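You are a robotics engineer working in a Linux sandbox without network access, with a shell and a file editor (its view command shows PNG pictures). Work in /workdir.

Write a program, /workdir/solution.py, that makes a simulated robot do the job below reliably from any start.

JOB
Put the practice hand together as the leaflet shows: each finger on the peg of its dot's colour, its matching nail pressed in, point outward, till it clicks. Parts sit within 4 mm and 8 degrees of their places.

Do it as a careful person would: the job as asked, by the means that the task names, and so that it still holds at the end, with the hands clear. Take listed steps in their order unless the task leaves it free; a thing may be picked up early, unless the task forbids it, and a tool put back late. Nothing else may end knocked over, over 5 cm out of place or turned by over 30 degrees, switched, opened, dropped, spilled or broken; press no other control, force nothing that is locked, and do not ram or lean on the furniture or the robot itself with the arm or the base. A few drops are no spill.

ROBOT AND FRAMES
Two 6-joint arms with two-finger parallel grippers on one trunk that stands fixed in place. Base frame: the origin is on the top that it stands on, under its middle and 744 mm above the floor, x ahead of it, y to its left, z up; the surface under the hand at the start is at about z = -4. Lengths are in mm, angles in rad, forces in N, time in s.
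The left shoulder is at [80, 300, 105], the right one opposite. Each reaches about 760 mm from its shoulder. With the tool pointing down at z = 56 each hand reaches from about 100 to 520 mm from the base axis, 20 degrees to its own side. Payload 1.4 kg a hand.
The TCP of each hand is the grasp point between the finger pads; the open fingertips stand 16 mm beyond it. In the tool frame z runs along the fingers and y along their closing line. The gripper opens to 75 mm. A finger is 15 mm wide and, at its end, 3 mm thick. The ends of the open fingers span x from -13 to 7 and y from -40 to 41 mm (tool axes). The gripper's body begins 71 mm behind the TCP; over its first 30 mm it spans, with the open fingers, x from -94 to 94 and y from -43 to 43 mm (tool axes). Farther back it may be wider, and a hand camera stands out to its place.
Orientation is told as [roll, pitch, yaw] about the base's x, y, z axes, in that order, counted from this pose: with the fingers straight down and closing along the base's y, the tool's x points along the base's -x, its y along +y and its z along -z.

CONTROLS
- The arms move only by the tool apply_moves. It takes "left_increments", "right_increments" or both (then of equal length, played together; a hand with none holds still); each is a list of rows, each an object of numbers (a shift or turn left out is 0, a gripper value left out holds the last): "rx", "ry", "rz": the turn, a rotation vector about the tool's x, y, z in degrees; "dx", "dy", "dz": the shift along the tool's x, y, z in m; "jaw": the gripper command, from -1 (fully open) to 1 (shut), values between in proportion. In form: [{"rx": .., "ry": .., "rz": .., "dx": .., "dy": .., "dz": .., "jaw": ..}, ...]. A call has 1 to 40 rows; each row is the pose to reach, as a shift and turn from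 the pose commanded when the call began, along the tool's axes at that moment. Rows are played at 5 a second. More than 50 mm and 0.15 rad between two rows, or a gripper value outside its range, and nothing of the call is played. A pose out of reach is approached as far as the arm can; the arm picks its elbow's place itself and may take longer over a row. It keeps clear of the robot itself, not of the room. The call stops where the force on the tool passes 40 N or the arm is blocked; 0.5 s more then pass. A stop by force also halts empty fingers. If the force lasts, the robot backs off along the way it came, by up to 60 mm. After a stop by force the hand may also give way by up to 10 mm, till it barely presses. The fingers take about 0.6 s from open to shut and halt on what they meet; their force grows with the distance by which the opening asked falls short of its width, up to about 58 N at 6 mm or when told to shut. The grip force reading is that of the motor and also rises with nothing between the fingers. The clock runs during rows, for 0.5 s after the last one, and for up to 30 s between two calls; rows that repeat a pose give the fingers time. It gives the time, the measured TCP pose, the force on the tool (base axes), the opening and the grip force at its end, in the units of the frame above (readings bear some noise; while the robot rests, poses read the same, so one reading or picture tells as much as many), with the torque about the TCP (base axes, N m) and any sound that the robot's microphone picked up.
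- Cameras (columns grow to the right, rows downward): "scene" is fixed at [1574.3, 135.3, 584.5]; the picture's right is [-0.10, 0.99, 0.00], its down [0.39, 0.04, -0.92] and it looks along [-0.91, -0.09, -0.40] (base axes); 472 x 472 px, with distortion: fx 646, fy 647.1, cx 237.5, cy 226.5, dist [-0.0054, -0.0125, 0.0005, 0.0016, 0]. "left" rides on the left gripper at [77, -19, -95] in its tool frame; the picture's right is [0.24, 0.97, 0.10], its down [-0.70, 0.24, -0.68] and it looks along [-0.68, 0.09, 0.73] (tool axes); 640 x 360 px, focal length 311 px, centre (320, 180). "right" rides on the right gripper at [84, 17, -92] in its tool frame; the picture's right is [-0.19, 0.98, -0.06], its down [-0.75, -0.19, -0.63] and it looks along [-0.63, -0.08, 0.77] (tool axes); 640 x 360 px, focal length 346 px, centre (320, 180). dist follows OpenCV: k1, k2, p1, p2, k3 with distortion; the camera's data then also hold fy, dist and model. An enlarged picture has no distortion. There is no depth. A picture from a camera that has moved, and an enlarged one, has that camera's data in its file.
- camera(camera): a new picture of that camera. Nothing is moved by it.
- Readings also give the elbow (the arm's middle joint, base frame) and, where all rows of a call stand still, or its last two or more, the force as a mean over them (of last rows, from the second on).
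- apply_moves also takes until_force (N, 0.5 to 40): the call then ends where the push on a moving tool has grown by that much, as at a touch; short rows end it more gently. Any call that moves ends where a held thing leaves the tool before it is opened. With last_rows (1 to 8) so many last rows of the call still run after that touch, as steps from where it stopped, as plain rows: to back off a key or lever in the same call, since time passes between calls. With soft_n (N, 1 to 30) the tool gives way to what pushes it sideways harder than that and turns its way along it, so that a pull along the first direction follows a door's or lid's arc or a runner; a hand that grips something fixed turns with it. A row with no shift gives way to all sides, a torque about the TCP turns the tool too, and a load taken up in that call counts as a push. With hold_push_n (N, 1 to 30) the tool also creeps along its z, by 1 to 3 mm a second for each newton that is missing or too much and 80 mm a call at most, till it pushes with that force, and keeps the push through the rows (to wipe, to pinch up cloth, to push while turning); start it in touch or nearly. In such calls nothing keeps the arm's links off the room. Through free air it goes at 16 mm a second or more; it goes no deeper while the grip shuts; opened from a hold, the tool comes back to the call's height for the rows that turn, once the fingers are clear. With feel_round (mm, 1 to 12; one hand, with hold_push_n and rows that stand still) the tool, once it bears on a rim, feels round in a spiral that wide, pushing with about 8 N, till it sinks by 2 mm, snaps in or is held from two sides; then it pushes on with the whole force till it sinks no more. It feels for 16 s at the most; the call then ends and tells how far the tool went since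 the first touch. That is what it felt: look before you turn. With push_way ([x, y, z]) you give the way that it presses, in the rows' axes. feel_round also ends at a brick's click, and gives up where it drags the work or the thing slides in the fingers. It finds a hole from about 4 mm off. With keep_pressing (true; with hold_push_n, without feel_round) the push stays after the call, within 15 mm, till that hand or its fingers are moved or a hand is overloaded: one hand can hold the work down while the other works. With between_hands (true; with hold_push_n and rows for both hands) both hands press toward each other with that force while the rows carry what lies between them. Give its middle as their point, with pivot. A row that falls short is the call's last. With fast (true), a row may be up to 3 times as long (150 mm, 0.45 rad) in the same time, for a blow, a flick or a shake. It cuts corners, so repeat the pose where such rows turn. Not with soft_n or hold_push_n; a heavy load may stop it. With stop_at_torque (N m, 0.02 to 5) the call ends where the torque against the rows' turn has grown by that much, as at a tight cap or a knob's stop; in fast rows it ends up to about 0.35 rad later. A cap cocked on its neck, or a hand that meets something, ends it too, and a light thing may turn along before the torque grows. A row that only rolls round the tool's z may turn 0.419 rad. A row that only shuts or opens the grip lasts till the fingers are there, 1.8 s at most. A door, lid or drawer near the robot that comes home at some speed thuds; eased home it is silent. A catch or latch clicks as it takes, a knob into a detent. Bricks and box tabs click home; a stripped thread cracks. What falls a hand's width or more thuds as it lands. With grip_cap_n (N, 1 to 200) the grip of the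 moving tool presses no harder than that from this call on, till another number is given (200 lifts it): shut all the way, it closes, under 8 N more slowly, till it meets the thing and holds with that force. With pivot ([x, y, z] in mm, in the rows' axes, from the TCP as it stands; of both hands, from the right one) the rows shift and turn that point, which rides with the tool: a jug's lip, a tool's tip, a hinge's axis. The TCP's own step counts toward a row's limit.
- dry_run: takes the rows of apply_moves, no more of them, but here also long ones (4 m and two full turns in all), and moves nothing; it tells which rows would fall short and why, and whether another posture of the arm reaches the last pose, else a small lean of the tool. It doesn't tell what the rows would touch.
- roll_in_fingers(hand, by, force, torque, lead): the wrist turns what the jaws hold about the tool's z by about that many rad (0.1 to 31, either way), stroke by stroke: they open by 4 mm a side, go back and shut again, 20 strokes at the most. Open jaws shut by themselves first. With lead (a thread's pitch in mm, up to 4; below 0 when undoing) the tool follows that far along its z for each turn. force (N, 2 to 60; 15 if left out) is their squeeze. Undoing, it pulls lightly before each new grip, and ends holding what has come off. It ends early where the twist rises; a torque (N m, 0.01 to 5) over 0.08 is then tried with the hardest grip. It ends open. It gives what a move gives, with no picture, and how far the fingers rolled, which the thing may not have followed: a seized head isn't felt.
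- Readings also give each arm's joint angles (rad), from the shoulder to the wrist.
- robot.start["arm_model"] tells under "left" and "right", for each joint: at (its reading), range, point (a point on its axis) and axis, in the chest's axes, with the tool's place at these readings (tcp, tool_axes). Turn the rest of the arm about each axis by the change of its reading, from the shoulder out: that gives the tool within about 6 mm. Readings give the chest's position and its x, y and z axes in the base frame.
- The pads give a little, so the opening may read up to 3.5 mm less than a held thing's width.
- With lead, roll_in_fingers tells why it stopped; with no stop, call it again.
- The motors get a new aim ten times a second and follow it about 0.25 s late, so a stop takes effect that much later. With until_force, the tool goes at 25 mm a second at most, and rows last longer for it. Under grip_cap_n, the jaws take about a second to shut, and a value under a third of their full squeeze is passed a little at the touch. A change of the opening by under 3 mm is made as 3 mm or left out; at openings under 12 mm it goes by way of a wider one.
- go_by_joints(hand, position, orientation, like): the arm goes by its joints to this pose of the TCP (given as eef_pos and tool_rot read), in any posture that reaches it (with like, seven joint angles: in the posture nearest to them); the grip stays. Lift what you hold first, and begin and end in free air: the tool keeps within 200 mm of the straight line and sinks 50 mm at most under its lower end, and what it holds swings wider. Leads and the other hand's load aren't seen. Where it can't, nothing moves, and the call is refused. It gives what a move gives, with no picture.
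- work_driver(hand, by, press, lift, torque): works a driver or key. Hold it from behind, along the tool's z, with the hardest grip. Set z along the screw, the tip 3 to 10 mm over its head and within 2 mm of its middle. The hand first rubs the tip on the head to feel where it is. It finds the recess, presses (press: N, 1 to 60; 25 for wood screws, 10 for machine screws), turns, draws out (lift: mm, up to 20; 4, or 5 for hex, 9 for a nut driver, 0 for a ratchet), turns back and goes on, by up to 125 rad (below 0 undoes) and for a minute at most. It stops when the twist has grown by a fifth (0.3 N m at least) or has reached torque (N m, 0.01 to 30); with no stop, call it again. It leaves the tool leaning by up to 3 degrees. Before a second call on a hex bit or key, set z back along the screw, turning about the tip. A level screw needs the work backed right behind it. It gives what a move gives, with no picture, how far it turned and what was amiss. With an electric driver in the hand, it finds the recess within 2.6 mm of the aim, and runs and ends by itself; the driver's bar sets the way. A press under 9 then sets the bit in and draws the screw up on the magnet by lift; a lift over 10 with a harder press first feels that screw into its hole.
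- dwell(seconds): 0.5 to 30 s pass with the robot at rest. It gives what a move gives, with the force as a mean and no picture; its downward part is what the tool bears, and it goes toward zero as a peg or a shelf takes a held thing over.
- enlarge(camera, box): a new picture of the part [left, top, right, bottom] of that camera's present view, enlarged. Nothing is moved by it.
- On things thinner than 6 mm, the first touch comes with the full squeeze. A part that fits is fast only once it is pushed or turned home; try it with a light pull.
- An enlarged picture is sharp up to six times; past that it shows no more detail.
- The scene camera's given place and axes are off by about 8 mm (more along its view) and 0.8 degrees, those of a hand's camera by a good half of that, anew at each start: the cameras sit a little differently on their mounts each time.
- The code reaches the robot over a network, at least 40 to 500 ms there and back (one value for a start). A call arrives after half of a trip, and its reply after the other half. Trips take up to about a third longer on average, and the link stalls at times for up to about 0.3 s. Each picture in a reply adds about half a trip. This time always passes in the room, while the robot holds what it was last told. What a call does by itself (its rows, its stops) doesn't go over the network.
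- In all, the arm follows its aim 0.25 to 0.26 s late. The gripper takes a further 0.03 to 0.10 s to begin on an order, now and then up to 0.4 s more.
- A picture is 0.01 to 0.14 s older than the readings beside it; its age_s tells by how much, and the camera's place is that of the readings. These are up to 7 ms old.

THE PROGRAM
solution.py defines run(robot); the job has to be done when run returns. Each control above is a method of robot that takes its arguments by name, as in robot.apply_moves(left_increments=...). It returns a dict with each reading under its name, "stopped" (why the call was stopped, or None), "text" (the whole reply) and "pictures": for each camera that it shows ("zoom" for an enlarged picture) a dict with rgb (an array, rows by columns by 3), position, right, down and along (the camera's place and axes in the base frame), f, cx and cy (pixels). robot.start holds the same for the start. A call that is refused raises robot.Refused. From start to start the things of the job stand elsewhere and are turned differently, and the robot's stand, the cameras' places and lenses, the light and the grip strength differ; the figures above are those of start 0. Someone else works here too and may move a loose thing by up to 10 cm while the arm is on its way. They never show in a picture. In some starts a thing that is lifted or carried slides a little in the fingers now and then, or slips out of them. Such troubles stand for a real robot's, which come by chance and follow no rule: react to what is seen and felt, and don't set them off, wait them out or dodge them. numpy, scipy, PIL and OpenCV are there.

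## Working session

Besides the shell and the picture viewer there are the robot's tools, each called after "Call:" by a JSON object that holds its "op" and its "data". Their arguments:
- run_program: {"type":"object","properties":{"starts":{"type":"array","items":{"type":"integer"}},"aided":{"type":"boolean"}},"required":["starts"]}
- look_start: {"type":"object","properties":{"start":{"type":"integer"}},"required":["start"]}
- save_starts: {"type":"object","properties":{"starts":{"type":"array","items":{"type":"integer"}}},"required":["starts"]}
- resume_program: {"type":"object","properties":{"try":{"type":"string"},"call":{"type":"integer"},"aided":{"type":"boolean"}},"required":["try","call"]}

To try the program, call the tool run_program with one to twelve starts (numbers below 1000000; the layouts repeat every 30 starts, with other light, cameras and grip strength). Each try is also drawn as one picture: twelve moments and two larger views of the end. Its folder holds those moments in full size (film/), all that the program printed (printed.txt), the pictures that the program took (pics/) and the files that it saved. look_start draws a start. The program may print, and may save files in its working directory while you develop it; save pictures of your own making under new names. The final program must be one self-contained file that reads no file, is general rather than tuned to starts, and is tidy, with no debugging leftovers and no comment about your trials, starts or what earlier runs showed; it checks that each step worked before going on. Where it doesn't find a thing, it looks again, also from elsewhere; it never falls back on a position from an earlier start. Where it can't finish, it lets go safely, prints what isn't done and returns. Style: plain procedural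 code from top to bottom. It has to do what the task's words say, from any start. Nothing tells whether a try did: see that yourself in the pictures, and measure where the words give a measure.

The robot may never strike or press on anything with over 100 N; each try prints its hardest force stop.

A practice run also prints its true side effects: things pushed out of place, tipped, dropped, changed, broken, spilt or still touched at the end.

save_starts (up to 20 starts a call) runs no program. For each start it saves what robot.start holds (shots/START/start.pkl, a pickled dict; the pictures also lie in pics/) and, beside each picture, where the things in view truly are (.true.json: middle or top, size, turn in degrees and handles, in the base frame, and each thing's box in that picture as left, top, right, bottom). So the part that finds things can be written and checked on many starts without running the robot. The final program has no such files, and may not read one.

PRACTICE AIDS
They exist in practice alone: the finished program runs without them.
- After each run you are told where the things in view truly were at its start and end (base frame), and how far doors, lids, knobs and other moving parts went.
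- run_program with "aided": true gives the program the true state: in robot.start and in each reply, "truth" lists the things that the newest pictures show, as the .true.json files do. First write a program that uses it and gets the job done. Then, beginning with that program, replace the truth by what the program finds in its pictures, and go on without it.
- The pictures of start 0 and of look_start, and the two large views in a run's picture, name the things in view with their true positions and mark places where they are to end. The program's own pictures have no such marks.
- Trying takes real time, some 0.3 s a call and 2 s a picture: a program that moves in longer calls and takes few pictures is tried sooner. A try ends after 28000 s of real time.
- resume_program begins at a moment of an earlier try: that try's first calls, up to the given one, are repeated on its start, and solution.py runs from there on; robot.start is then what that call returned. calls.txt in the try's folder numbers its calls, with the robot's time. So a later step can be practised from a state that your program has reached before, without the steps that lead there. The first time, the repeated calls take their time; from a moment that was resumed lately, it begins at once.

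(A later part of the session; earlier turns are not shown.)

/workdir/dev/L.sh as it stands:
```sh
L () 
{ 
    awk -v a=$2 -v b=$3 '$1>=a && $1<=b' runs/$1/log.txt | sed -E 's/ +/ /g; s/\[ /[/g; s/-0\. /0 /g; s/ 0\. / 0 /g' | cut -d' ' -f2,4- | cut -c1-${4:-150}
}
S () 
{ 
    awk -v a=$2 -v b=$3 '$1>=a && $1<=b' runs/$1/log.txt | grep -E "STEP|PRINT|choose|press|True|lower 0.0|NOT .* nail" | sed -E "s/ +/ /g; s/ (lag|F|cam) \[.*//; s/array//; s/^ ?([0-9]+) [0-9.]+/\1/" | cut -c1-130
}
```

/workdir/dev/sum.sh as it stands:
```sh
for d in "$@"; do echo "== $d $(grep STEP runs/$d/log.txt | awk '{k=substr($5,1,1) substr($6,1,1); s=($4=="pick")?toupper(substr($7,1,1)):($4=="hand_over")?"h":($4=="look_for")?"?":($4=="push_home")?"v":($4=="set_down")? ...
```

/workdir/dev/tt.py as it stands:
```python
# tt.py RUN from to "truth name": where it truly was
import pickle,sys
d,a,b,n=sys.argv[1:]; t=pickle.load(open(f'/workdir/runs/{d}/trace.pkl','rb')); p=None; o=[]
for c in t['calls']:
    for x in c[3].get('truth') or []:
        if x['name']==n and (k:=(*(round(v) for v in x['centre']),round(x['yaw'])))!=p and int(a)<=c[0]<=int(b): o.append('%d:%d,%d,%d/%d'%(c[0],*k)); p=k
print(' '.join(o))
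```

```bash
cd /workdir && cat dev/core/45_search.py; cd dev; python3 tr.py 028_start153 1 19 30 42 53 65 88
```

```text
# ---------------------------------------------------------------- finding things by their colours

ALIKE = {'jaw': 'black', 'dim': 'black', 'white': 'grey', 'slot': 'skin'}
KIND = np.array([PAINTS.index(ALIKE.get(paint, paint)) for paint in PAINTS])
VIVID, HIDDEN = [PAINTS.index(colour) for colour in COLOURS], len(PAINTS)
DULL = [PAINTS.index(paint) for paint in ('table', 'black', 'jaw', 'grey', 'dim', 'white')]
ON_TABLE, FALLEN = [60, 60, .2, .002, .002, .3], [60, 60, .5, .05, .1, .3]  # how unsure a new find's pose is
FLOORS = {None: 0.0, 'board': PLATE_TOP, 'holder': 5.1}  # what a part may lie on, and its height
# A thing is looked for at patches of one paint: their middles on the thing, and their areas in mm2.
MARKS = {'board': [(-14, 57, 35)], 'holder': [(0, 0, 5)], 'leaflet': [on_leaflet(126, 70), on_leaflet(-20, 70)]}
AREAS = {'board': (3000, 20000), 'holder': (5000, 30000), 'leaflet': (400, 8000),
         'finger': (500, 6000), 'nail': (60, 1200)}


def sharpen(view):
    """Join a view's enlarged pictures into one large picture with the colours of the whole."""
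    whole = view['pictures'][0]
    large = dict(f=3 * whole['f'], middle=3 * whole['middle'] + 1, size=3 * whole['size'])
    rgb = cv2.resize(whole['rgb'], None, fx=3, fy=3)
    large['rgb'] = rgb.copy()
    for tile in view['pictures'][1:]:
        zoom = large['f'] / tile['f']
        paste = np.c_[zoom * np.eye(2), large['middle'] - zoom * tile['middle']]
        part, cover = (cv2.warpAffine(image, paste, rgb.shape[1::-1])
                       for image in (tile['rgb'], np.full(tile['rgb'].shape[:2], 255, np.uint8)))
        part, inside = part[cover == 255], cover == 255
        large['rgb'][inside] = np.minimum(part * np.median((rgb[inside] + 1.0) / (part + 1.0), axis=0), 255)
    view['pictures'] = [large]
    view['kinds'] = kinds_seen(view)
    return view


def nearest_tone(tone, known):
    return np.argmax(tone @ known.T - (known ** 2).sum(1) / 2, axis=-1)


def kinds_seen(view):
    """The kind of paint that each pixel shows, in the light that the table tells. The jaws hide some.

    Colours are told by their hue, which holds in shade too, and dull paints also by their brightness.
    """
    picture = view['pictures'][0]
    tone = tones(cv2.GaussianBlur(picture['rgb'], (0, 0), 1.0))
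    some, table = tone[::8, ::8].reshape(-1, 3), TONE[0]
    for _ in range(4):
        table = np.average(some, 0, np.exp(-(((some - table) / [.1, .07, .3]) ** 2).sum(1)) + 1e-9)
    glossy = tones(np.array([PAINT[colour] for colour in COLOURS]) * 0.8 + 62)
    known = np.vstack([TONE, glossy]) + np.float32((table - TONE[0]) * [.5, .3, 1])
    known[0] = table
    kinds = np.r_[KIND, VIVID][nearest_tone(tone[..., :2], known[:, :2])]
    kinds = np.where(np.isin(kinds, DULL), KIND[DULL][nearest_tone(tone, known[DULL])], kinds)
    return blot_out(view, kinds.astype(np.uint8), HANDS, KIND)


def blot_out(view, kinds, names, which, border=1):
    """A copy of a view's kinds of paint in which the pieces of some kinds of these things are hidden."""
    picture, cover = view['pictures'][0], np.zeros_like(kinds)
    for _, piece, _, uv, depth in pieces_shown(picture, scene_of(view, names)):
        if KIND[piece['paint']] in which:
            hull = cv2.convexHull(np.clip(uv, -20000, 20000).astype(np.int32))
            cv2.fillConvexPoly(cover, hull, 1)
            cv2.polylines(cover, [hull], True, 1, int(2 * border * picture['f'] / max(depth.mean(), 100)) + 1)
    return np.where((cover > 0) & np.isin(kinds, which), HIDDEN, kinds).astype(np.uint8)


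def kinds_at(view, uv):
    return cv2.remap(view['kinds'], uv.astype(np.float32), None, cv2.INTER_NEAREST, borderValue=HIDDEN)


def overview(robot, hand):
    """A view that is sharp all over, for finding things."""
    view = take_view(robot, hand)
    measure(view, [hand])
    size = view['pictures'][0]['size']
    for tile in itertools.product((1, 3, 5), repeat=2):
        enlarge(robot, view, size * tile / 6, size[1] / 6)
    return sharpen(view)


def telling(name, kinds):
    """The kinds of paint as they count for finding a thing: to a part, black and grey are just ground."""
    return kinds * ~np.isin(kinds, [PAINTS.index('black'), PAINTS.index('grey')]) if name in PARTS else kinds


def pattern(name, lie):
    """Points on and around a thing that lies like this, seen from above, and their kinds of paint."""
    lens, above = dict(f=2000, middle=np.full(2, 500), size=np.full(2, 1000)), DOWN @ at(z=-2000)
    bodies = [(SHAPES[name][0], above @ lie)]
    bodies += [(SHAPES[other][0], above @ lie @ np.linalg.solve(place_of(name), place_of(other)))
               for other in riders(name) if other != name]
    corners = pixels(lens, moved(above @ lie, corners_of(name)))
    step = max(np.ptp(corners, axis=0).max() / 90, 1)
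    grid = np.stack(np.meshgrid(*map(np.arange, corners.min(0) - 12 * step, corners.max(0) + 12 * step, [step] * 2)), -1)
    paint, owner, depth = first_hits(lens, grid.reshape(-1, 2), pieces_shown(lens, bodies))
    points = moved(np.linalg.inv(above), rays(lens, grid.reshape(-1, 2)) * np.minimum(depth, 2000)[:, None])
    away = cv2.distanceTransform((owner < 0).astype(np.uint8).reshape(grid.shape[:2]), cv2.DIST_L2, 3).ravel()
    kinds = telling(name, KIND[paint])
    groups = np.where(np.isin(kinds, VIVID), VIVID[0], kinds)
    usable = (owner >= 0) | ((away > 5 / step) & (away < 5 / step + 5) & (name != 'leaflet'))
    members = [np.flatnonzero(usable & (groups == group)) for group in np.unique(groups)]
    picks = [CHANCE.choice(group, 80) for group in members if len(group) * step ** 2 > 40]
    return points[picks, :], kinds[np.array(picks)]


def likeness(view, points, kinds, spots):
    """How well a pattern fits a view at each of some spots: x, y, z, yaw and size."""
    flat = (points[..., 0] + 1j * points[..., 1]).ravel() * np.exp(1j * spots[:, 3:4])
    world = np.stack([flat.real, flat.imag, points[..., 2].ravel() + 0 * flat.real], -1) * spots[:, None, 4:]
    uv = pixels(view['pictures'][0], moved(np.linalg.inv(camera_pose(view)), world + spots[:, None, :3]))
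    seen = kinds_at(view, uv).reshape(-1, *kinds.shape)
    shares = (seen == kinds).mean(2) / np.maximum((seen != HIDDEN).mean(2), 0.6)
    return (shares + 0.05).prod(1) ** (1 / len(kinds)) - 0.05


def blobs(view, name, kind, areas):
    """The patches of a kind of paint that may be this thing: their pixel and what lies under them."""
    picture, camera = view['pictures'][0], camera_pose(view)
    mask = cv2.morphologyEx((view['kinds'] == kind).astype(np.uint8), cv2.MORPH_OPEN, np.ones((3, 3)))
    _, _, stats, middles = cv2.connectedComponentsWithStats(mask)
    fall = np.maximum(-rays(picture, middles) @ camera[2, :3], 0.01)
    area = stats[:, cv2.CC_STAT_AREA] * (camera[2, 3] / picture['f']) ** 2 / fall ** 3
    middles = middles[(area > areas[0]) & (area < areas[1])]
    large = [other for other in THINGS if other not in PARTS and name in PARTS]
    plates = [(pieces[:1], T) for pieces, T in scene_of(view, large)]
    under = [(large + [None])[owner] for owner in first_hits(picture, middles, pieces_shown(picture, plates))[1]]
    return [(middle, floor) for middle, floor in zip(middles, under) if floor in FLOORS]


def best_spot(view, model, spots, spread):
    """Breed spots from those where a pattern fits best. Gives the best one and how well it fits."""
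    for shrink in (1, 1, 1, 0.8, 0.6, 0.4, 0.3, 0.2, 0):
        scores = likeness(view, *model, spots)
        best = spots[np.argsort(-scores)[:5]]
        spots = np.vstack([best, CHANCE.normal(np.repeat(best, 20, axis=0), spread * shrink)])
        if scores.max() < 0.5 - 0.4 * shrink:
            break
    return best[0], scores.max()


def lies(name, parent):
    """The poses in which a thing may rest on a top, or lean on what stands there, the usual one first."""
    if name not in PARTS:
        return [np.eye(4)]
    if name.endswith('finger'):
        tumbles = [turn(1, quarters * np.pi / 2) for quarters in range(4)]
    else:
        tumbles = [turn(0, 0.26)] + [turn(1, roll) for roll in (np.pi, 0.72, -0.72, np.pi / 2, -np.pi / 2)]
        tumbles += [turn(0, pitch) for pitch in (0.6, 0.95, -0.5) if parent]
    rests = [at(z=-moved(T, skin_of(name))[:, 2].min()) @ T for T in tumbles]
    return [at(z=STAND_FLOOR - FLOORS[parent])] * (parent == 'holder') + rests


def likely_places(view, name, fallen):
    """Where a view may show a thing, the likeliest first: what it lies on, its pose, and how unsure that is."""
    colour, sort = name.split()[0], name.split()[-1]
    camera, size = camera_pose(view), size_of(name)
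    spread = np.array([4, 4, 0, 0.1, 0.01] if name in PARTS else [14, 14, 0, 0.1, 0.02])
    kind = PAINTS.index({'nail': colour, 'holder': 'grey'}.get(sort, 'skin'))
    view = dict(view, kinds=telling(name, view['kinds']))
    if fallen:
        known = [other for other in THINGS if not MISSING.keys() & carriers(other)]
        view['kinds'] = blot_out(view, view['kinds'], known, [kind, PAINTS.index('skin')], 2)
    patches, places = blobs(view, name, kind, AREAS[sort]), []
    for parent in dict.fromkeys(floor for _, floor in patches):
        for number, lie in enumerate(lies(name, parent)[:None if fallen else 1]):
            model, marks = pattern(name, lie), moved(lie, MARKS.get(name) or [middle_of(name)])
            doubt = np.multiply(FALLEN, [1, 1, 6, 3, 3, 1]) if fallen and parent else FALLEN if number else ON_TABLE
            for middle in (middle for middle, floor in patches if floor == parent):
                way, spots = camera[:3, :3] @ rays(view['pictures'][0], middle[None])[0], []
                for mark, yaw in itertools.product(marks, np.arange(36) * np.pi / 18):
                    mark = moved(at(z=FLOORS[parent], yaw=yaw), mark) * size
                    x, y, _ = camera[:3, 3] + way * (mark[2] - camera[2, 3]) / way[2] - mark
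                    if name != 'leaflet' or np.sin(np.arctan2(y, x) - yaw) > 0.3:  # it faces the robot
                        spots.append([x, y, FLOORS[parent] * size, yaw, size])
                spot, score = best_spot(view, model, np.array(spots), spread)
                for flip in (0, np.pi) if name in PARTS else (0,):
                    T = at(*spot[:4]) @ scaled(size) @ at(*marks[0], flip) @ at(*-marks[0]) @ lie
                    places.append((score, parent, T, doubt))
    least = 0.45 if fallen else 0.7 if name == 'holder' else 0.58
    places = [place for place in places if place[0] > least and np.linalg.norm(place[2][:3, 3]) < 950]
    places.sort(key=lambda place: -place[0])
    places = [place[1:] for place in places[:20 if fallen else 6]]
    return places_in_seat(name) + places if fallen and seat_of(name)[0] in THINGS else places


def places_in_seat(name):
    """How a part may stand in its seat: home, proud of it, or tipped over its front rim."""
    return [(seat_of(name)[0], seat_pose(name) @ at(z=z) @ turn(0, pitch) @ scaled(size_of(name)),
             [.5, 10 * tilt, 2, tilt, tilt / 2, .03])
            for z, pitch, tilt in ((0, 0, .04), (3, 0.1, .15), (5, 0.55, .15), (6, 0.9, .15))]


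def places_in_jaws(name):
    """How a held part may sit now: as believed, or squared up between the jaws, by its width or its height."""
    hand, local = THINGS[name]['parent'], local_pose(name)
    middle, along = moved(local, middle_of(name) * size_of(name) + 2.5 * UP * name.endswith('nail')), local[:3, 1]
    pivot = middle + along * (along @ ((0, 0, 11) - middle))
    poses = [local]
    for axis in np.vstack([local[:3, ::2].T, -local[:3, ::2].T]):
        if axis[1] > 0.3:
            square = unit(np.cross(axis, (0, 1, 0)) + 1e-9) * np.arccos(min(axis[1], 1))
            poses += [twist([*pivot * (1, 0, 1), 0, swing, 0]) @ twist([0, 0, 0, *square]) @ at(*-pivot) @ local
                      for swing in (0, -0.35, 0.35)]
    slid = [(hand, place_of(hand) @ T @ scaled(size_of(name)), [4, .7, 4, .1, .15, .08]) for T in poses]
    return [(hand, place_of(name), None)] + slid


def paints_on(view, name, x):
    """The paints that a thing should show at pixels all over it, and the kinds of paint seen there."""
    picture, bodies = view['pictures'][0], scene_of(view, dict.fromkeys([name, *THINGS]), x)
    corners = pixels(picture, moved(bodies[0][1], corners_of(name)))
    uv = np.stack(np.meshgrid(*np.linspace(corners.min(0), corners.max(0), 90).T), -1)
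    shown = pieces_shown(picture, bodies if name in PARTS else bodies[:1])
    paint, owner, _ = first_hits(picture, uv.reshape(-1, 2), shown)
    return paint[owner == 0], kinds_at(view, uv).ravel()[owner == 0]


def misfit(view, name, x):
    """How much of a part shows the wrong colour, or inf if what shows is another thing.

    The holder has to show most of its nails, and a finger its own dot or, rolled over, its whole body.
    """
    paint, seen = paints_on(view, name, x)
    if name not in PARTS:
        shows = [(seen == PAINTS.index(colour)).sum() > 15 for colour in COLOURS
                 if THINGS.get(colour + ' nail', dict(parent='holder'))['parent'] == name == 'holder']
        return np.inf if sum(shows) < len(shows) / 2 else 0
    colour, finger = PAINTS.index(name.split()[0]), name.endswith('finger')
    own, foreign = seen == colour, np.isin(seen, VIVID) & (seen != colour)
    wrong = (own != (paint == colour)) * (5 if finger else 2) + 10 * foreign
    upright = rigid(place_of(name, x))[2, 2] > 0.8
    wrong[seen == HIDDEN] = 4 * (finger and not upright)
    share = wrong.sum() / max((seen != HIDDEN).sum(), 1)
    another = own.sum() < foreign.sum() + 20 if upright else share > 0.3
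    return np.inf if finger and another else share


def choose(view, name, places):
    """Fit a thing to a view from each of some places, and believe the best fit if it is good enough.

    A place without a spread refines the present belief. A later place has to fit clearly better.
    """
    belief, things = dict(BELIEF), dict(THINGS)
    best = -np.inf, belief, things
    for parent, T, spread in places:
        BELIEF.update(x=belief['x'].copy(), cov=belief['cov'].copy())
        local = rigid(np.linalg.solve(place_of(parent), T) if parent else T)
        if spread is not None:
            put(name, parent, local, spread)
        guess = BELIEF['x'].copy()
        guess[BELIEF['slot'][name]] = untwist(np.linalg.solve(THINGS[name]['local'], local))
        x, cov, shares = fit(view, [name], 5 if name in PARTS else 20, guess)
        share = shares.get(name, 0) - 0.05 * (spread is not None)
        wrong = 0 if parent in HANDS else misfit(view, name, x)
        if share > enough(name) and share - wrong > best[0] + 0.01:
            best = share - wrong, dict(x=x, cov=cov), dict(THINGS)
        THINGS.clear()
        THINGS.update(things)
    BELIEF.update(best[1])
    THINGS.update(best[2])
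    return best[2] is not things


def find(view, name):
    """Look for a thing all over a view. A part that has gone missing may lie any way up."""
    if name in MISSING:
        fallen = name in PARTS and (name in THINGS or MISSING[name] > 3)
        return choose(view, name, likely_places(view, name, fallen))
    places = [(None, place_of(name), None)] * (name == 'holder')
    for parent, T, spread in likely_places(view, name, False):
        shifts = np.linalg.norm(moved(T - place_of(name), corners_of(name)), axis=1)
        unmoved = parent == THINGS[name]['parent'] and shifts.max() < doubt_of(view, name) + 3
        if np.linalg.norm((T - place_of(name))[:3, 3]) < 250:
            places.append((parent, T, None if unmoved else spread))
    return choose(view, name, places)
```

Call:
{"op": "run_program", "data": {"starts": [153,166,168,169,170,171,172,174,175,176,178,179], "aided": true}}

```text
start 153: the program ran to its end; ended at 915 s after 800 calls; force stops 0; side effects: none; picture: runs/029_start153/film.png
truly, at the start (base frame, mm): practice hand board middle [375.0, -111.0, 22.0], turned -13.0 degrees; practice thumb middle [552.0, -222.0, 7.0], turned 123.0 degrees; practice index finger middle [518.0, 117.0, 7.0], turned 27.0 degrees; practice middle finger middle [510.0, 3.0, 7.0], turned 73.0 degrees; practice ring finger middle [587.0, -119.0, 7.0], turned 57.0 degrees; practice little finger middle [677.0, -226.0, 7.0], turned -176.0 degrees; red false nail middle [183.0, -77.0, 14.0], turned -168.0 degrees; yellow false nail middle [197.0, -144.0, 14.0], turned -168.0 degrees; teal false nail middle [169.0, -9.0, 14.0], turned -168.0 degrees; blue false nail middle [146.0, -120.0, 14.0], turned -168.0 degrees; purple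 false nail middle [132.0, -52.0, 14.0], turned -168.0 degrees; leaflet middle [424.0, -371.0, 121.0], turned 173.0 degrees; nail holder middle [162.0, -86.0, 6.0], turned -168.0 degrees
truly, at the end (base frame, mm): practice hand board middle [376.0, -111.0, 22.0], turned -13.0 degrees; practice thumb middle [437.0, -101.0, 18.0], turned 39.0 degrees; practice index finger middle [398.0, -149.0, 18.0], turned 6.0 degrees; practice middle finger middle [367.0, -154.0, 18.0], turned -8.0 degrees; practice ring finger middle [339.0, -142.0, 18.0], turned -20.0 degrees; practice little finger middle [316.0, -116.0, 18.0], turned -38.0 degrees; red false nail middle [454.0, -123.0, 20.0], turned 39.0 degrees; yellow false nail middle [402.0, -185.0, 20.0], turned 6.0 degrees; teal false nail middle [360.0, -196.0, 20.0], turned -9.0 degrees; blue false nail middle [326.0, -178.0, 20.0], turned -21.0 degrees; purple false nail middle [298.0, -140.0, 20.0], turned -38.0 degrees; leaflet middle [424.0, -371.0, 121.0], turned 173.0 degrees
10 done 800 calls 1105 s

start 166: the program ran to its end; ended at 830 s after 845 calls; force stops 0; side effects: none; picture: runs/029_start166/film.png
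truly, at the start (base frame, mm): practice hand board middle [248.0, -138.0, 16.0], turned 100.0 degrees; practice thumb middle [468.0, -120.0, 1.0], turned -97.0 degrees; practice index finger middle [334.0, 140.0, 1.0], turned 65.0 degrees; practice middle finger middle [423.0, 44.0, 1.0], turned -67.0 degrees; practice ring finger middle [194.0, 87.0, 1.0], turned -44.0 degrees; practice little finger middle [414.0, 209.0, 1.0], turned 92.0 degrees; red false nail middle [318.0, -333.0, 8.0], turned -101.0 degrees; yellow false nail middle [387.0, -346.0, 8.0], turned -101.0 degrees; teal false nail middle [249.0, -320.0, 8.0], turned -101.0 degrees; blue false nail middle [344.0, -384.0, 8.0], turned -101.0 degrees; purple false nail middle [275.0, -371.0, 8.0], turned -101.0 degrees; nail holder middle [318.0, -356.0, 0.0], turned -101.0 degrees; leaflet middle [638.0, -188.0, 126.0], turned -85.0 degrees
truly, at the end (base frame, mm): practice hand board middle [248.0, -138.0, 16.0], turned 100.0 degrees; practice thumb middle [215.0, -85.0, 12.0], turned 152.0 degrees; practice index finger middle [274.0, -101.0, 12.0], turned 122.0 degrees; practice middle finger middle [293.0, -130.0, 12.0], turned 104.0 degrees; practice ring finger middle [291.0, -161.0, 12.0], turned 91.0 degrees; practice little finger middle [277.0, -191.0, 12.0], turned 74.0 degrees; red false nail middle [228.0, -60.0, 14.0], turned 152.0 degrees; yellow false nail middle [306.0, -81.0, 14.0], turned 122.0 degrees; teal false nail middle [334.0, -119.0, 14.0], turned 105.0 degrees; blue false nail middle [330.0, -160.0, 14.0], turned 91.0 degrees; purple false nail middle [306.0, -200.0, 14.0], turned 74.0 degrees; nail holder middle [315.0, -356.0, 0.0], turned -101.0 degrees
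10 done 845 calls 1033 s

start 168: the program ran to its end; ended at 823 s after 657 calls; force stops 0; side effects: none; picture: runs/029_start168/film.png
truly, at the start (base frame, mm): practice hand board middle [397.0, 48.0, 16.0], turned -91.0 degrees; practice thumb middle [399.0, 270.0, 1.0], turned 161.0 degrees; practice index finger middle [209.0, 0.0, 1.0], turned -1.0 degrees; practice middle finger middle [310.0, 263.0, 1.0], turned 94.0 degrees; practice ring finger middle [459.0, 200.0, 1.0], turned -61.0 degrees; red false nail middle [362.0, -181.0, 8.0], turned -130.0 degrees; yellow false nail middle [413.0, -225.0, 8.0], turned -130.0 degrees; teal false nail middle [311.0, -137.0, 8.0], turned -130.0 degrees; blue false nail middle [359.0, -236.0, 8.0], turned -130.0 degrees; nail holder middle [351.0, -200.0, 0.0], turned -130.0 degrees; leaflet middle [640.0, 80.0, 131.0], turned -84.0 degrees
truly, at the end (base frame, mm): practice hand board middle [397.0, 48.0, 16.0], turned -90.0 degrees; practice thumb middle [420.0, -8.0, 12.0], turned -40.0 degrees; practice index finger middle [365.0, 19.0, 12.0], turned -72.0 degrees; practice middle finger middle [354.0, 48.0, 12.0], turned -86.0 degrees; practice ring finger middle [361.0, 77.0, 12.0], turned -99.0 degrees; practice little finger middle [379.0, 104.0, 12.0], turned -116.0 degrees; red false nail middle [402.0, -29.0, 14.0], turned -39.0 degrees; yellow false nail middle [332.0, 7.0, 14.0], turned -71.0 degrees; teal false nail middle [313.0, 45.0, 14.0], turned -87.0 degrees; blue false nail middle [323.0, 84.0, 14.0], turned -100.0 degrees; purple false nail middle [353.0, 117.0, 14.0], turned -117.0 degrees; nail holder middle [350.0, -200.0, 0.0], turned -130.0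 degrees
10 done 657 calls 1027 s

start 169: the program ran to its end; ended at 996 s after 688 calls; force stops 0; side effects: none; picture: runs/029_start169/film.png
truly, at the start (base frame, mm): practice hand board middle [344.0, 45.0, 23.0], turned 90.0 degrees; practice thumb middle [129.0, 199.0, 7.0], turned -65.0 degrees; practice index finger middle [404.0, 236.0, 7.0], turned 20.0 degrees; practice middle finger middle [337.0, 235.0, 7.0], turned 3.0 degrees; practice ring finger middle [276.0, 211.0, 7.0], turned -170.0 degrees; practice little finger middle [454.0, 376.0, 7.0], turned -129.0 degrees; red false nail middle [256.0, -158.0, 15.0], turned -107.0 degrees; yellow false nail middle [325.0, -179.0, 15.0], turned -107.0 degrees; teal false nail middle [187.0, -138.0, 15.0], turned -107.0 degrees; blue false nail middle [277.0, -213.0, 15.0], turned -107.0 degrees; purple false nail middle [208.0, -193.0, 15.0], turned -107.0 degrees; nail holder middle [253.0, -182.0, 6.0], turned -107.0 degrees; leaflet middle [581.0, 6.0, 124.0], turned -95.0 degrees
truly, at the end (base frame, mm): practice hand board middle [344.0, 45.0, 23.0], turned 90.0 degrees; practice thumb middle [319.0, 105.0, 19.0], turned 143.0 degrees; practice index finger middle [377.0, 77.0, 19.0], turned 109.0 degrees; practice middle finger middle [390.0, 45.0, 19.0], turned 94.0 degrees; practice ring finger middle [384.0, 13.0, 19.0], turned 81.0 degrees; practice little finger middle [364.0, -15.0, 19.0], turned 64.0 degrees; red false nail middle [337.0, 128.0, 21.0], turned 144.0 degrees; yellow false nail middle [413.0, 89.0, 21.0], turned 109.0 degrees; teal false nail middle [434.0, 48.0, 21.0], turned 94.0 degrees; blue false nail middle [424.0, 6.0, 21.0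], turned 81.0 degrees; purple false nail middle [392.0, -28.0, 21.0], turned 64.0 degrees; nail holder middle [252.0, -183.0, 6.0], turned -107.0 degrees
10 done 688 calls 1102 s

start 170: the program ran to its end; ended at 562 s after 528 calls; force stops 0; side effects: none; picture: runs/029_start170/film.png
truly, at the start (base frame, mm): practice hand board middle [323.0, -10.0, 21.0], turned -85.0 degrees; practice thumb middle [297.0, 204.0, 6.0], turned 120.0 degrees; practice index finger middle [399.0, 178.0, 6.0], turned -96.0 degrees; practice middle finger middle [154.0, -1.0, 6.0], turned 175.0 degrees; practice ring finger middle [348.0, 309.0, 6.0], turned -6.0 degrees; practice little finger middle [158.0, 146.0, 6.0], turned 178.0 degrees; red false nail middle [318.0, -179.0, 14.0], turned -95.0 degrees; yellow false nail middle [385.0, -185.0, 14.0], turned -95.0 degrees; teal false nail middle [251.0, -172.0, 14.0], turned -95.0 degrees; blue false nail middle [347.0, -225.0, 14.0], turned -95.0 degrees; purple false nail middle [280.0, -219.0, 14.0], turned -95.0 degrees; nail holder middle [320.0, -201.0, 5.0], turned -95.0 degrees; leaflet middle [574.0, 37.0, 136.0], turned -84.0 degrees
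truly, at the end (base frame, mm): practice hand board middle [323.0, -10.0, 21.0], turned -85.0 degrees; practice thumb middle [351.0, -63.0, 18.0], turned -34.0 degrees; practice index finger middle [294.0, -43.0, 18.0], turned -66.0 degrees; practice middle finger middle [279.0, -15.0, 18.0], turned -79.0 degrees; practice ring finger middle [283.0, 16.0, 18.0], turned -94.0 degrees; practice little finger middle [299.0, 43.0, 18.0], turned -111.0 degrees; red false nail middle [335.0, -86.0, 19.0], turned -34.0 degrees; yellow false nail middle [261.0, -57.0, 19.0], turned -67.0 degrees; teal false nail middle [239.0, -23.0, 19.0], turned -79.0 degrees; blue false nail middle [245.0, 18.0, 19.0], turned -95.0 degrees; purple false nail middle [271.0, 53.0, 19.0], turned -109.0 degrees; nail holder middle [317.0, -201.0, 5.0], turned -95.0 degrees
10 done 528 calls 745 s

start 171: the program ran to its end; ended at 1057 s after 825 calls; force stops 0; side effects: none; picture: runs/029_start171/film.png
truly, at the start (base frame, mm): practice hand board middle [349.0, -12.0, 20.0], turned 9.0 degrees; practice thumb middle [256.0, 213.0, 5.0], turned 50.0 degrees; practice index finger middle [266.0, 296.0, 5.0], turned -32.0 degrees; practice middle finger middle [468.0, 246.0, 5.0], turned -88.0 degrees; practice ring finger middle [522.0, 354.0, 5.0], turned 138.0 degrees; practice little finger middle [376.0, 197.0, 5.0], turned 5.0 degrees; red false nail middle [414.0, -194.0, 12.0], turned -86.0 degrees; yellow false nail middle [481.0, -189.0, 12.0], turned -86.0 degrees; teal false nail middle [347.0, -199.0, 12.0], turned -86.0 degrees; blue false nail middle [450.0, -235.0, 12.0], turned -86.0 degrees; purple false nail middle [383.0, -240.0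, 12.0], turned -86.0 degrees; nail holder middle [419.0, -215.0, 4.0], turned -86.0 degrees; leaflet middle [666.0, 37.0, 128.0], turned -84.0 degrees
truly, at the end (base frame, mm): practice hand board middle [349.0, -12.0, 20.0], turned 10.0 degrees; practice thumb middle [401.0, 20.0, 16.0], turned 62.0 degrees; practice index finger middle [384.0, -38.0, 16.0], turned 28.0 degrees; practice middle finger middle [356.0, -55.0, 16.0], turned 12.0 degrees; practice ring finger middle [327.0, -54.0, 16.0], turned 1.0 degrees; practice little finger middle [298.0, -39.0, 16.0], turned -16.0 degrees; red false nail middle [425.0, 7.0, 18.0], turned 60.0 degrees; yellow false nail middle [400.0, -69.0, 18.0], turned 27.0 degrees; teal false nail middle [364.0, -95.0, 18.0], turned 12.0 degrees; blue false nail middle [327.0, -91.0, 18.0], turned 0.0 degrees; purple false nail middle [290.0, -67.0, 18.0], turned -16.0 degrees; nail holder middle [418.0, -217.0, 4.0], turned -87.0 degrees
10 done 825 calls 1219 s

start 172: the program ran to its end; ended at 1048 s after 903 calls; force stops 0; side effects: none; picture: runs/029_start172/film.png
truly, at the start (base frame, mm): practice hand board middle [372.0, -37.0, 18.0], turned -80.0 degrees; practice thumb middle [228.0, 247.0, 2.0], turned 96.0 degrees; practice index finger middle [465.0, 200.0, 2.0], turned 97.0 degrees; practice middle finger middle [162.0, -20.0, 2.0], turned 12.0 degrees; practice ring finger middle [372.0, 167.0, 2.0], turned 76.0 degrees; practice little finger middle [326.0, 250.0, 2.0], turned -19.0 degrees; red false nail middle [376.0, -205.0, 10.0], turned -90.0 degrees; yellow false nail middle [445.0, -205.0, 10.0], turned -90.0 degrees; teal false nail middle [307.0, -205.0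, 10.0], turned -90.0 degrees; blue false nail middle [411.0, -250.0, 10.0], turned -90.0 degrees; purple false nail middle [342.0, -249.0, 10.0], turned -90.0 degrees; nail holder middle [381.0, -227.0, 2.0], turned -90.0 degrees; leaflet middle [637.0, -9.0, 119.0], turned -88.0 degrees
truly, at the end (base frame, mm): practice hand board middle [372.0, -37.0, 18.0], turned -79.0 degrees; practice thumb middle [406.0, -89.0, 14.0], turned -29.0 degrees; practice index finger middle [347.0, -73.0, 14.0], turned -60.0 degrees; practice middle finger middle [329.0, -46.0, 14.0], turned -74.0 degrees; practice ring finger middle [330.0, -15.0, 14.0], turned -87.0 degrees; practice little finger middle [343.0, 16.0, 14.0], turned -105.0 degrees; yellow false nail middle [315.0, -91.0, 16.0], turned -61.0 degrees; teal false nail middle [289.0, -58.0, 16.0], turned -75.0 degrees; blue false nail middle [291.0, -17.0, 16.0], turned -89.0 degrees; nail holder middle [378.0, -230.0, 2.0], turned -90.0 degrees
9 done 903 calls 1300 s

start 174: the program ran to its end; ended at 677 s after 591 calls; force stops 0; side effects: none; picture: runs/029_start174/film.png
truly, at the start (base frame, mm): practice hand board middle [400.0, -57.0, 23.0], turned -67.0 degrees; practice thumb middle [432.0, 224.0, 6.0], turned 36.0 degrees; practice index finger middle [142.0, -98.0, 6.0], turned 1.0 degrees; practice middle finger middle [350.0, 186.0, 6.0], turned 78.0 degrees; practice ring finger middle [347.0, 250.0, 6.0], turned 111.0 degrees; practice little finger middle [144.0, 73.0, 6.0], turned 58.0 degrees; red false nail middle [444.0, -263.0, 14.0], turned -101.0 degrees; yellow false nail middle [516.0, -277.0, 14.0], turned -101.0 degrees; teal false nail middle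 [372.0, -249.0, 14.0], turned -101.0 degrees; blue false nail middle [471.0, -317.0, 14.0], turned -101.0 degrees; purple false nail middle [399.0, -303.0, 14.0], turned -101.0 degrees; nail holder middle [444.0, -287.0, 6.0], turned -101.0 degrees; leaflet middle [671.0, -70.0, 120.0], turned -90.0 degrees
truly, at the end (base frame, mm): practice hand board middle [400.0, -57.0, 23.0], turned -67.0 degrees; practice thumb middle [448.0, -103.0, 19.0], turned -13.0 degrees; practice index finger middle [382.0, -101.0, 19.0], turned -45.0 degrees; practice middle finger middle [357.0, -77.0, 19.0], turned -62.0 degrees; practice ring finger middle [351.0, -43.0, 19.0], turned -75.0 degrees; practice little finger middle [358.0, -10.0, 19.0], turned -91.0 degrees; red false nail middle [441.0, -132.0, 21.0], turned -14.0 degrees; yellow false nail middle [354.0, -129.0, 21.0], turned -46.0 degrees; teal false nail middle [317.0, -98.0, 21.0], turned -62.0 degrees; blue false nail middle [311.0, -54.0, 21.0], turned -76.0 degrees; purple false nail middle [326.0, -9.0, 21.0], turned -92.0 degrees; nail holder middle [442.0, -287.0, 6.0], turned -101.0 degrees
10 done 591 calls 889 s

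start 175: the program ran to its end; ended at 643 s after 580 calls; force stops 0; side effects: none; picture: runs/029_start175/film.png
truly, at the start (base frame, mm): practice hand board middle [382.0, -6.0, 16.0], turned -87.0 degrees; practice thumb middle [116.0, -67.0, 1.0], turned 88.0 degrees; practice index finger middle [325.0, 198.0, 1.0], turned 81.0 degrees; practice middle finger middle [386.0, 145.0, 1.0], turned 140.0 degrees; practice ring finger middle [195.0, 17.0, 1.0], turned 21.0 degrees; practice little finger middle [307.0, 369.0, 1.0], turned -71.0 degrees; red false nail middle [290.0, -173.0, 8.0], turned -73.0 degrees; teal false nail middle [225.0, -192.0, 8.0], turned -73.0 degrees; nail holder middle [300.0, -193.0, 0.0], turned -73.0 degrees; leaflet middle [610.0, -21.0, 116.0], turned -89.0 degrees
truly, at the end (base frame, mm): practice hand board middle [382.0, -7.0, 16.0], turned -87.0 degrees; practice thumb middle [408.0, -61.0, 12.0], turned -36.0 degrees; practice index finger middle [352.0, -37.0, 12.0], turned -69.0 degrees; practice middle finger middle [339.0, -9.0, 12.0], turned -84.0 degrees; practice ring finger middle [344.0, 20.0, 12.0], turned -96.0 degrees; practice little finger middle [361.0, 49.0, 12.0], turned -115.0 degrees; red false nail middle [392.0, -83.0, 14.0], turned -36.0 degrees; teal false nail middle [298.0, -13.0, 14.0], turned -84.0 degrees; blue false nail middle [306.0, 24.0, 14.0], turned -96.0 degrees; purple false nail middle [335.0, 61.0, 14.0], turned -113.0 degrees; nail holder middle [298.0, -196.0, 0.0], turned -74.0 degrees
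10 done 580 calls 826 s

start 176: the program ran to its end; ended at 903 s after 711 calls; force stops 0; side effects: none; picture: runs/029_start176/film.png
truly, at the start (base frame, mm): practice hand board middle [379.0, 101.0, 20.0], turned -97.0 degrees; practice thumb middle [330.0, 319.0, 4.0], turned 173.0 degrees; practice index finger middle [358.0, 389.0, 4.0], turned 96.0 degrees; practice ring finger middle [422.0, 339.0, 4.0], turned -104.0 degrees; practice little finger middle [444.0, 275.0, 4.0], turned 96.0 degrees; yellow false nail middle [427.0, -148.0, 12.0], turned -121.0 degrees; blue false nail middle [375.0, -169.0, 12.0], turned -121.0 degrees; nail holder middle [361.0, -134.0, 4.0], turned -121.0 degrees; leaflet middle [635.0, 153.0, 138.0], turned -90.0 degrees
truly, at the end (base frame, mm): practice hand board middle [379.0, 101.0, 20.0], turned -97.0 degrees; practice thumb middle [394.0, 42.0, 16.0], turned -46.0 degrees; practice index finger middle [343.0, 75.0, 16.0], turned -78.0 degrees; practice middle finger middle [336.0, 107.0, 16.0], turned -94.0 degrees; practice ring finger middle [345.0, 134.0, 16.0], turned -104.0 degrees; practice little finger middle [367.0, 160.0, 16.0], turned -124.0 degrees; red false nail middle [375.0, 22.0, 18.0], turned -46.0 degrees; yellow false nail middle [308.0, 68.0, 18.0], turned -79.0 degrees; teal false nail middle [294.0, 109.0, 18.0], turned -92.0 degrees; blue false nail middle [308.0, 144.0, 18.0], turned -105.0 degrees; purple false nail middle [343.0, 176.0, 18.0], turned -124.0 degrees; nail holder middle [359.0, -134.0, 4.0], turned -122.0 degrees; leaflet middle [635.0, 153.0, 138.0], turned -90.0 degrees
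10 done 711 calls 1064 s

start 178: the program ran to its end; ended at 886 s after 789 calls; force stops 0; side effects: none; picture: runs/029_start178/film.png
truly, at the start (base frame, mm): practice hand board middle [257.0, 69.0, 19.0], turned 141.0 degrees; practice thumb middle [573.0, 268.0, 3.0], turned 176.0 degrees; practice index finger middle [491.0, 124.0, 3.0], turned -63.0 degrees; practice middle finger middle [392.0, 342.0, 3.0], turned -86.0 degrees; practice ring finger middle [416.0, 184.0, 3.0], turned 125.0 degrees; practice little finger middle [136.0, 203.0, 3.0], turned -141.0 degrees; red false nail middle [177.0, -104.0, 11.0], turned -137.0 degrees; yellow false nail middle [226.0, -157.0, 11.0], turned -137.0 degrees; teal false nail middle [127.0, -50.0, 11.0], turned -137.0 degrees; blue false nail middle [167.0, -163.0, 11.0], turned -137.0 degrees; purple false nail middle [117.0, -109.0, 11.0], turned -137.0 degrees; leaflet middle [492.0, -115.0, 116.0], turned -131.0 degrees; nail holder middle [162.0, -123.0, 2.0], turned -137.0 degrees
truly, at the end (base frame, mm): practice hand board middle [257.0, 69.0, 19.0], turned 141.0 degrees; practice thumb middle [194.0, 88.0, 15.0], turned -168.0 degrees; practice index finger middle [254.0, 115.0, 15.0], turned 158.0 degrees; practice middle finger middle [286.0, 106.0, 15.0], turned 146.0 degrees; practice ring finger middle [307.0, 79.0, 15.0], turned 131.0 degrees; practice little finger middle [316.0, 46.0, 15.0], turned 116.0 degrees; red false nail middle [188.0, 116.0, 17.0], turned -168.0 degrees; yellow false nail middle [269.0, 151.0, 17.0], turned 157.0 degrees; teal false nail middle [312.0, 143.0, 17.0], turned 146.0 degrees; blue false nail middle [338.0, 106.0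, 17.0], turned 132.0 degrees; purple false nail middle [345.0, 60.0, 17.0], turned 116.0 degrees; leaflet middle [492.0, -115.0, 116.0], turned -131.0 degrees
10 done 789 calls 1114 s

start 179: the program ran to its end; ended at 623 s after 633 calls; force stops 0; side effects: none; picture: runs/029_start179/film.png
truly, at the start (base frame, mm): practice hand board middle [387.0, 5.0, 18.0], turned -25.0 degrees; practice thumb middle [198.0, 289.0, 3.0], turned -89.0 degrees; practice index finger middle [423.0, 355.0, 3.0], turned 68.0 degrees; practice middle finger middle [469.0, 184.0, 3.0], turned 162.0 degrees; practice ring finger middle [296.0, 162.0, 3.0], turned -26.0 degrees; practice little finger middle [386.0, 233.0, 3.0], turned 28.0 degrees; red false nail middle [367.0, -174.0, 10.0], turned -104.0 degrees; yellow false nail middle [433.0, -191.0, 10.0], turned -104.0 degrees; blue false nail middle [389.0, -225.0, 10.0], turned -104.0 degrees; purple false nail middle [323.0, -209.0, 10.0], turned -104.0 degrees; nail holder middle [366.0, -196.0, 2.0], turned -104.0 degrees; leaflet middle [634.0, -48.0, 124.0], turned -89.0 degrees
truly, at the end (base frame, mm): practice hand board middle [387.0, 5.0, 18.0], turned -25.0 degrees; practice thumb middle [447.0, 2.0, 14.0], turned 24.0 degrees; practice index finger middle [401.0, -37.0, 14.0], turned -6.0 degrees; practice middle finger middle [370.0, -35.0, 14.0], turned -19.0 degrees; practice little finger middle [328.0, 11.0, 14.0], turned -49.0 degrees; red false nail middle [459.0, -24.0, 16.0], turned 26.0 degrees; yellow false nail middle [397.0, -73.0, 16.0], turned -6.0 degrees; teal false nail middle [356.0, -75.0, 16.0], turned -19.0 degrees; nail holder middle [362.0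, -198.0, 2.0], turned -104.0 degrees
10 done 633 calls 849 s
```

```bash
cd /workdir; sed -i 's/grep -E "PRINT|TEXT|CRASH|NOT"/grep -E "PRINT|TEXT|CRASH${X:+|NOT}"/' dev/sum.sh; N=40 bash dev/sum.sh 029_start172; N=8 W=100 bash dev/sum.sh $(ls runs | grep 029_ | grep -v 172)
```

```text
== 029_start172  tf:Ri bf:L_Li yf:Li pf:Li rf:L_Ri?? tn:Ri bn:Ri yn:Ri pn:Ri rn:Ri??R?R??R??????R??R?R??R??R?
 615 683.4 PRINT the red nail is not where it was
 643 721.1 PRINT the red nail is not where it was
 662 749.4 PRINT the red nail is not where it was
 692 791.1 PRINT the red nail is not where it was
 740 840.2 PRINT no hand can take the red nail
 766 874.3 PRINT the red nail is not where it was
 796 914.1 PRINT the red nail is not where it was
 825 947.0 PRINT something is in the way of the right hand
 853 979.3 PRINT the red nail is not where it was
 887 1021.2 PRINT the red nail is not where it was
 903 1047.4 PRINT Not done: red nail
== 029_start153  tf:L_Ri bf:R_Ri yf:L_Ri pf:d?R_Li rf:Ri? tn:Ri bn:R_Ri yn:Ri pn:Li rn:Ri :I
== 029_start166  tf:L_Ri bf:L_Ri yf:Li pf:L_Ri rf:R_Ri? tn:R_R?Ri bn:R_Ri yn:R_Li pn:R_R?Ri rn:R_Ri :I
 460 441.1 PRINT something is in the way of the right hand
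 704 701.6 PRINT something is in the way of the right hand
== 029_start168  tf:L_Li bf:Li yf:Ri pf:L_Li rf:L_?Ri? tn:Ri bn:Ri yn:Ri pn:Riv rn:Ri :I
 340 405.6 TEXT ['stopped in row 1 (left hand): the held thing left the tool; the commanded pose is 
 340 405.6 PRINT the left arm stopped: stopped in row 1 (left hand): the held thing left the tool; t
 569 696.7 PRINT the purple nail is not home yet
== 029_start169  tf:Li bf:L?L_Li yf:Li pf:L_Li rf:L_Li? tn:Ri bn:R_Li yn:R_Li pn:Ri rn:Li :I
 134 174.2 PRINT the blue finger is not where it was
== 029_start170  tf:Li bf:Li yf:Li pf:Li rf:Li? tn:Ri bn:Ri yn:Ri pn:Ri rn:Ri :I
== 029_start171  tf:L_L?Ri bf:Li yf:L_Ri pf:Li rf:Li? tn:Ri bn:R?Ri yn:Ri pn:Ri rn:Riv?v?Lv?v?v :I
 167 195.3 PRINT the teal finger is not where it was
 467 568.8 PRINT something is in the way of the right hand
 656 807.7 PRINT the red nail is not home yet
 677 836.6 PRINT something is in the way of the left hand
 711 882.7 PRINT something is in the way of the right hand
 730 915.2 PRINT the red nail stands in its seat already
 740 933.5 PRINT a place is out of the right arm's reach
 767 972.4 PRINT the red nail is not where it was
== 029_start174  tf:Li bf:Li yf:Ri pf:Ri rf:L_Ri? tn:Ri bn:Ri yn:Riv pn:Ri rn:Ri :I
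 468 530.8 PRINT the yellow nail is not home yet
== 029_start175  tf:Li bf:Ri yf:L?Li pf:Li rf:L_Ri? tn:Ri bn:Ri yn:Ri pn:Ri rn:Ri :I
 185 198.5 PRINT the yellow finger is not where it was
== 029_start176  tf:R_Li bf:Li yf:L_Li pf:L_Li rf:Li? tn:Li bn:Riv yn:Ri pn:Li rn:Ri :I
 542 669.0 PRINT the blue nail is not home yet
== 029_start178  tf:Li bf:Li??L?Li yf:Li pf:L_Li rf:Li? tn:Li bn:Li yn:Ri pn:Li rn:L?Ri?v :I
 219 235.0 TEXT ['stopped in row 5 (left hand): the held thing left the tool; the commanded pose is 
 219 235.0 PRINT the left arm stopped: stopped in row 5 (left hand): the held thing left the tool; t
 259 275.1 TEXT ['stopped in row 6 (left hand): the held thing left the tool; the commanded pose is 
 259 275.1 PRINT the left arm stopped: stopped in row 6 (left hand): the held thing left the tool; t
 662 730.8 PRINT something is in the way of the left hand
 724 806.8 PRINT the red nail is not where it was
== 029_start179  tf:Lii bf:Li yf:Li pf:Li rf:L_Li? tn:Ri bn:Ri yn:Ri pn:Ri rn:Riv :I
 174 139.3 PRINT the teal finger has not gone into its seat
 591 566.9 PRINT the red nail is not home yet
```

View /workdir/runs/029_start172/film.png

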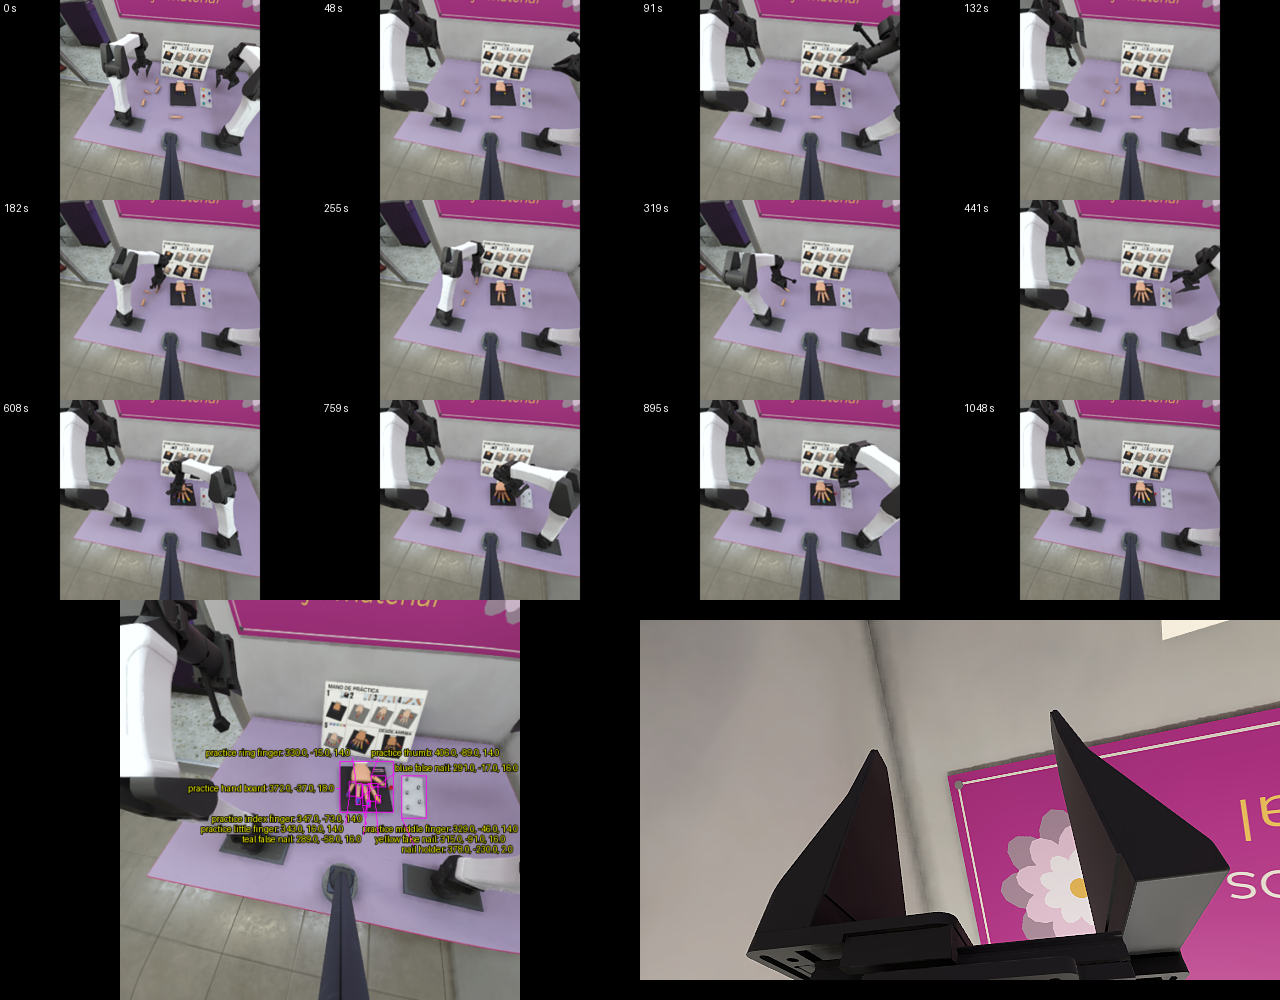

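```bash
cd /workdir; . dev/L.sh; L 029_start172 583 665 170 | grep -v -E "measure r (bob|hoh|tef|blf|yef|puf|ref|ten|bln|yen|pun):[0-9]+ cam"; python3 dev/tt.py 029_start172 583 903 "red false nail"
```

```text
583 lower 0.0 +0 [1.2 -0.2 0 ] [0 0 -0.1] lag [1. 2. 8. -6. 2. -4.]
587 measure r ren:100 cam [0 0 -0.] [0.3 -0.5 0.1 0.4 -1.1 0.4]
587 STEP insert red nail right [0 -0.6 5.5] p0 r-1 k0 t
590 measure r ren:91 cam [0 0 -0.] [0. -0.1 0.1 0 -0.5 0.3]
592 measure r ren:96 bob:54 tef:95 yef:100 puf:85 ref:99 blf:86 bln:88 yen:100 pun:57 ten:81 cam [-0.1 -0.1 0 ] [0. -0.2 0.2 0 -0.3 0.2]
594 lower 14.8 +0 [0.6 -0.5 1.8] [0.2 0 0.1] lag [1. 9. 7. -8. 6. 0.]
596 measure r ren:96 bob:44 tef:97 yef:98 puf:81 ref:94 blf:84 bln:90 yen:100 pun:63 ten:72 cam [0 0 -0.] [0 -0.2 0.2 -0.2 -0.1 0.1]
602 lower 5.8 +3 [-0.2 0.5 -0.1] [-0.1 0.2 0.1] lag [0 -12. 7. -6. 3. 1.]
603 press 0 4.5 [1.6 0.5 4.5] [0.1 -0.4 0.2] F [4.6, 2.2, 3.0] 15.1 rel [1.2 1.2 4.5 0.4 -0.1 -0.2]
604 press 4 3.8 [0.9 1.1 3.8] [0.1 -0.5 0.1] F [4.7, 2.5, 7.7] 15.1 rel [0.4 1.5 3.8 0.5 -0.1 -0.1]
605 press 11 2.8 [0.3 1.9 2.7] [0.1 -0.7 0.1] F [0.6, -0.3, 12.1] 15.1 rel [-0.5 1.9 2.8 0.7 -0.1 -0.1]
606 press 18 1.8 [0.7 1.3 1.8] [0.1 -0.8 0.1] F [0.8, 0.8, 18.0] 15.1 rel [0. 1.6 1.8 0.8 -0.1 -0.1]
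607 press 24 -0.0 [0.3 1.3 0 ] [-0.1 -0.7 -0.2] F [-0.8, -1.4, 21.3] 15.1 rel [-0.3 1.4 0 0.7 0.1 0.2]
608 press 29 -1.7 [-0.3 0.9 -1.7] [-0.2 -0.5 -0.1] F [-1.3, -2.0, 26.7] 15.1 rel [-0.7 0.7 -1.7 0.5 0.2 0.1]
609 press 34 -6.8 [-2.9 0.3 -6.8] [-0.6 0.3 -0.1] F [-0.6, -0.2, 29.5] 15.1 rel [-2.9 -1.1 -6.7 -0.3 0.6 0.1]
610 press 2 0.3 [0.3 -1.1 0.3] [0.1 -0.2 0.2] F [3.1, 1.5, 2.0] 15.1 rel [0.7 -0.8 0.3 0.2 -0.1 -0.2]
615 measure r ren:20 bob:95 tef:86 yef:100 puf:84 ref:100 blf:85 bln:92 yen:100 pun:61 ten:100 NOT red nail cam [-0.1 0.1 -0.1] [0. 0 0. 0 0. 0.]
615 PRINT the red nail is not where it was
615 STEP look_for red nail 0
618 measure r rir:87 cam [0 0 -0.] 
627 measure r hoh:39 NOT holder cam [0. 0 -0.] [0. 0 0 0 0. 0.]
627 find r holder True hoh:100 (None, array([373., -229., 0., 0., -0., -90.]))
627 measure r lel:92 cam [0. -0.1 0 ] [-0.1 0 0 0 0 0 ]
627 find r red nail False ren:29 
627 STEP look_for red nail 1
630 measure r rir:83 cam [0 0 0.] 
639 measure r lel:89 cam [0. 0 0.] [0 0 0 0 0 -0.]
639 find r red nail True ren:6 (None, array([382., -142., 1., 12., 10., 78.]))
639 STEP pick red nail right [0. -14.9 6.3] p-16 r10 k0 r None
643 measure r ren:56 NOT red nail cam [0. 0 -0.] [0. 0 0 0 0 -0.]
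643 PRINT the red nail is not where it was
644 STEP look_for red nail 0
648 measure r rir:93 cam [0. 0 -0.] 
657 measure r blf:40 NOT blue finger cam [0. 0 0.] [0. 0 0 0. 0 0.]
657 measure r bln:0 NOT blue nail cam [0 0 0.] [0. 0 0 0. 0 0.]
657 find r red nail True ren:14 (None, array([384., -140., 1., 17., -21., 78.]))
657 STEP pick red nail right [0. -2.4 6.9] p0 r0 k0 r None
662 measure r ren:21 NOT red nail cam [0. 0 0.] [0 0 0 0 0 -0.]
662 PRINT the red nail is not where it was
663 STEP look_for red nail 0
583:374,-206,10/-90 584:374,-207,10/-90 585:373,-208,43/-90 588:396,-116,57/-28 593:394,-115,38/-28 594:394,-114,33/-28 597:394,-114,25/-28 598:394,-113,23/-28 599:394,-113,19/-28 600:392,-114,17/-28 601:392,-114,18/-28 602:394,-113,21/-28 603:394,-112,20/-28 607:394,-112,19/-28 608:394,-113,19/-28 609:394,-113,16/-28 610:394,-113,17/-29 611:395,-146,-3/85
```

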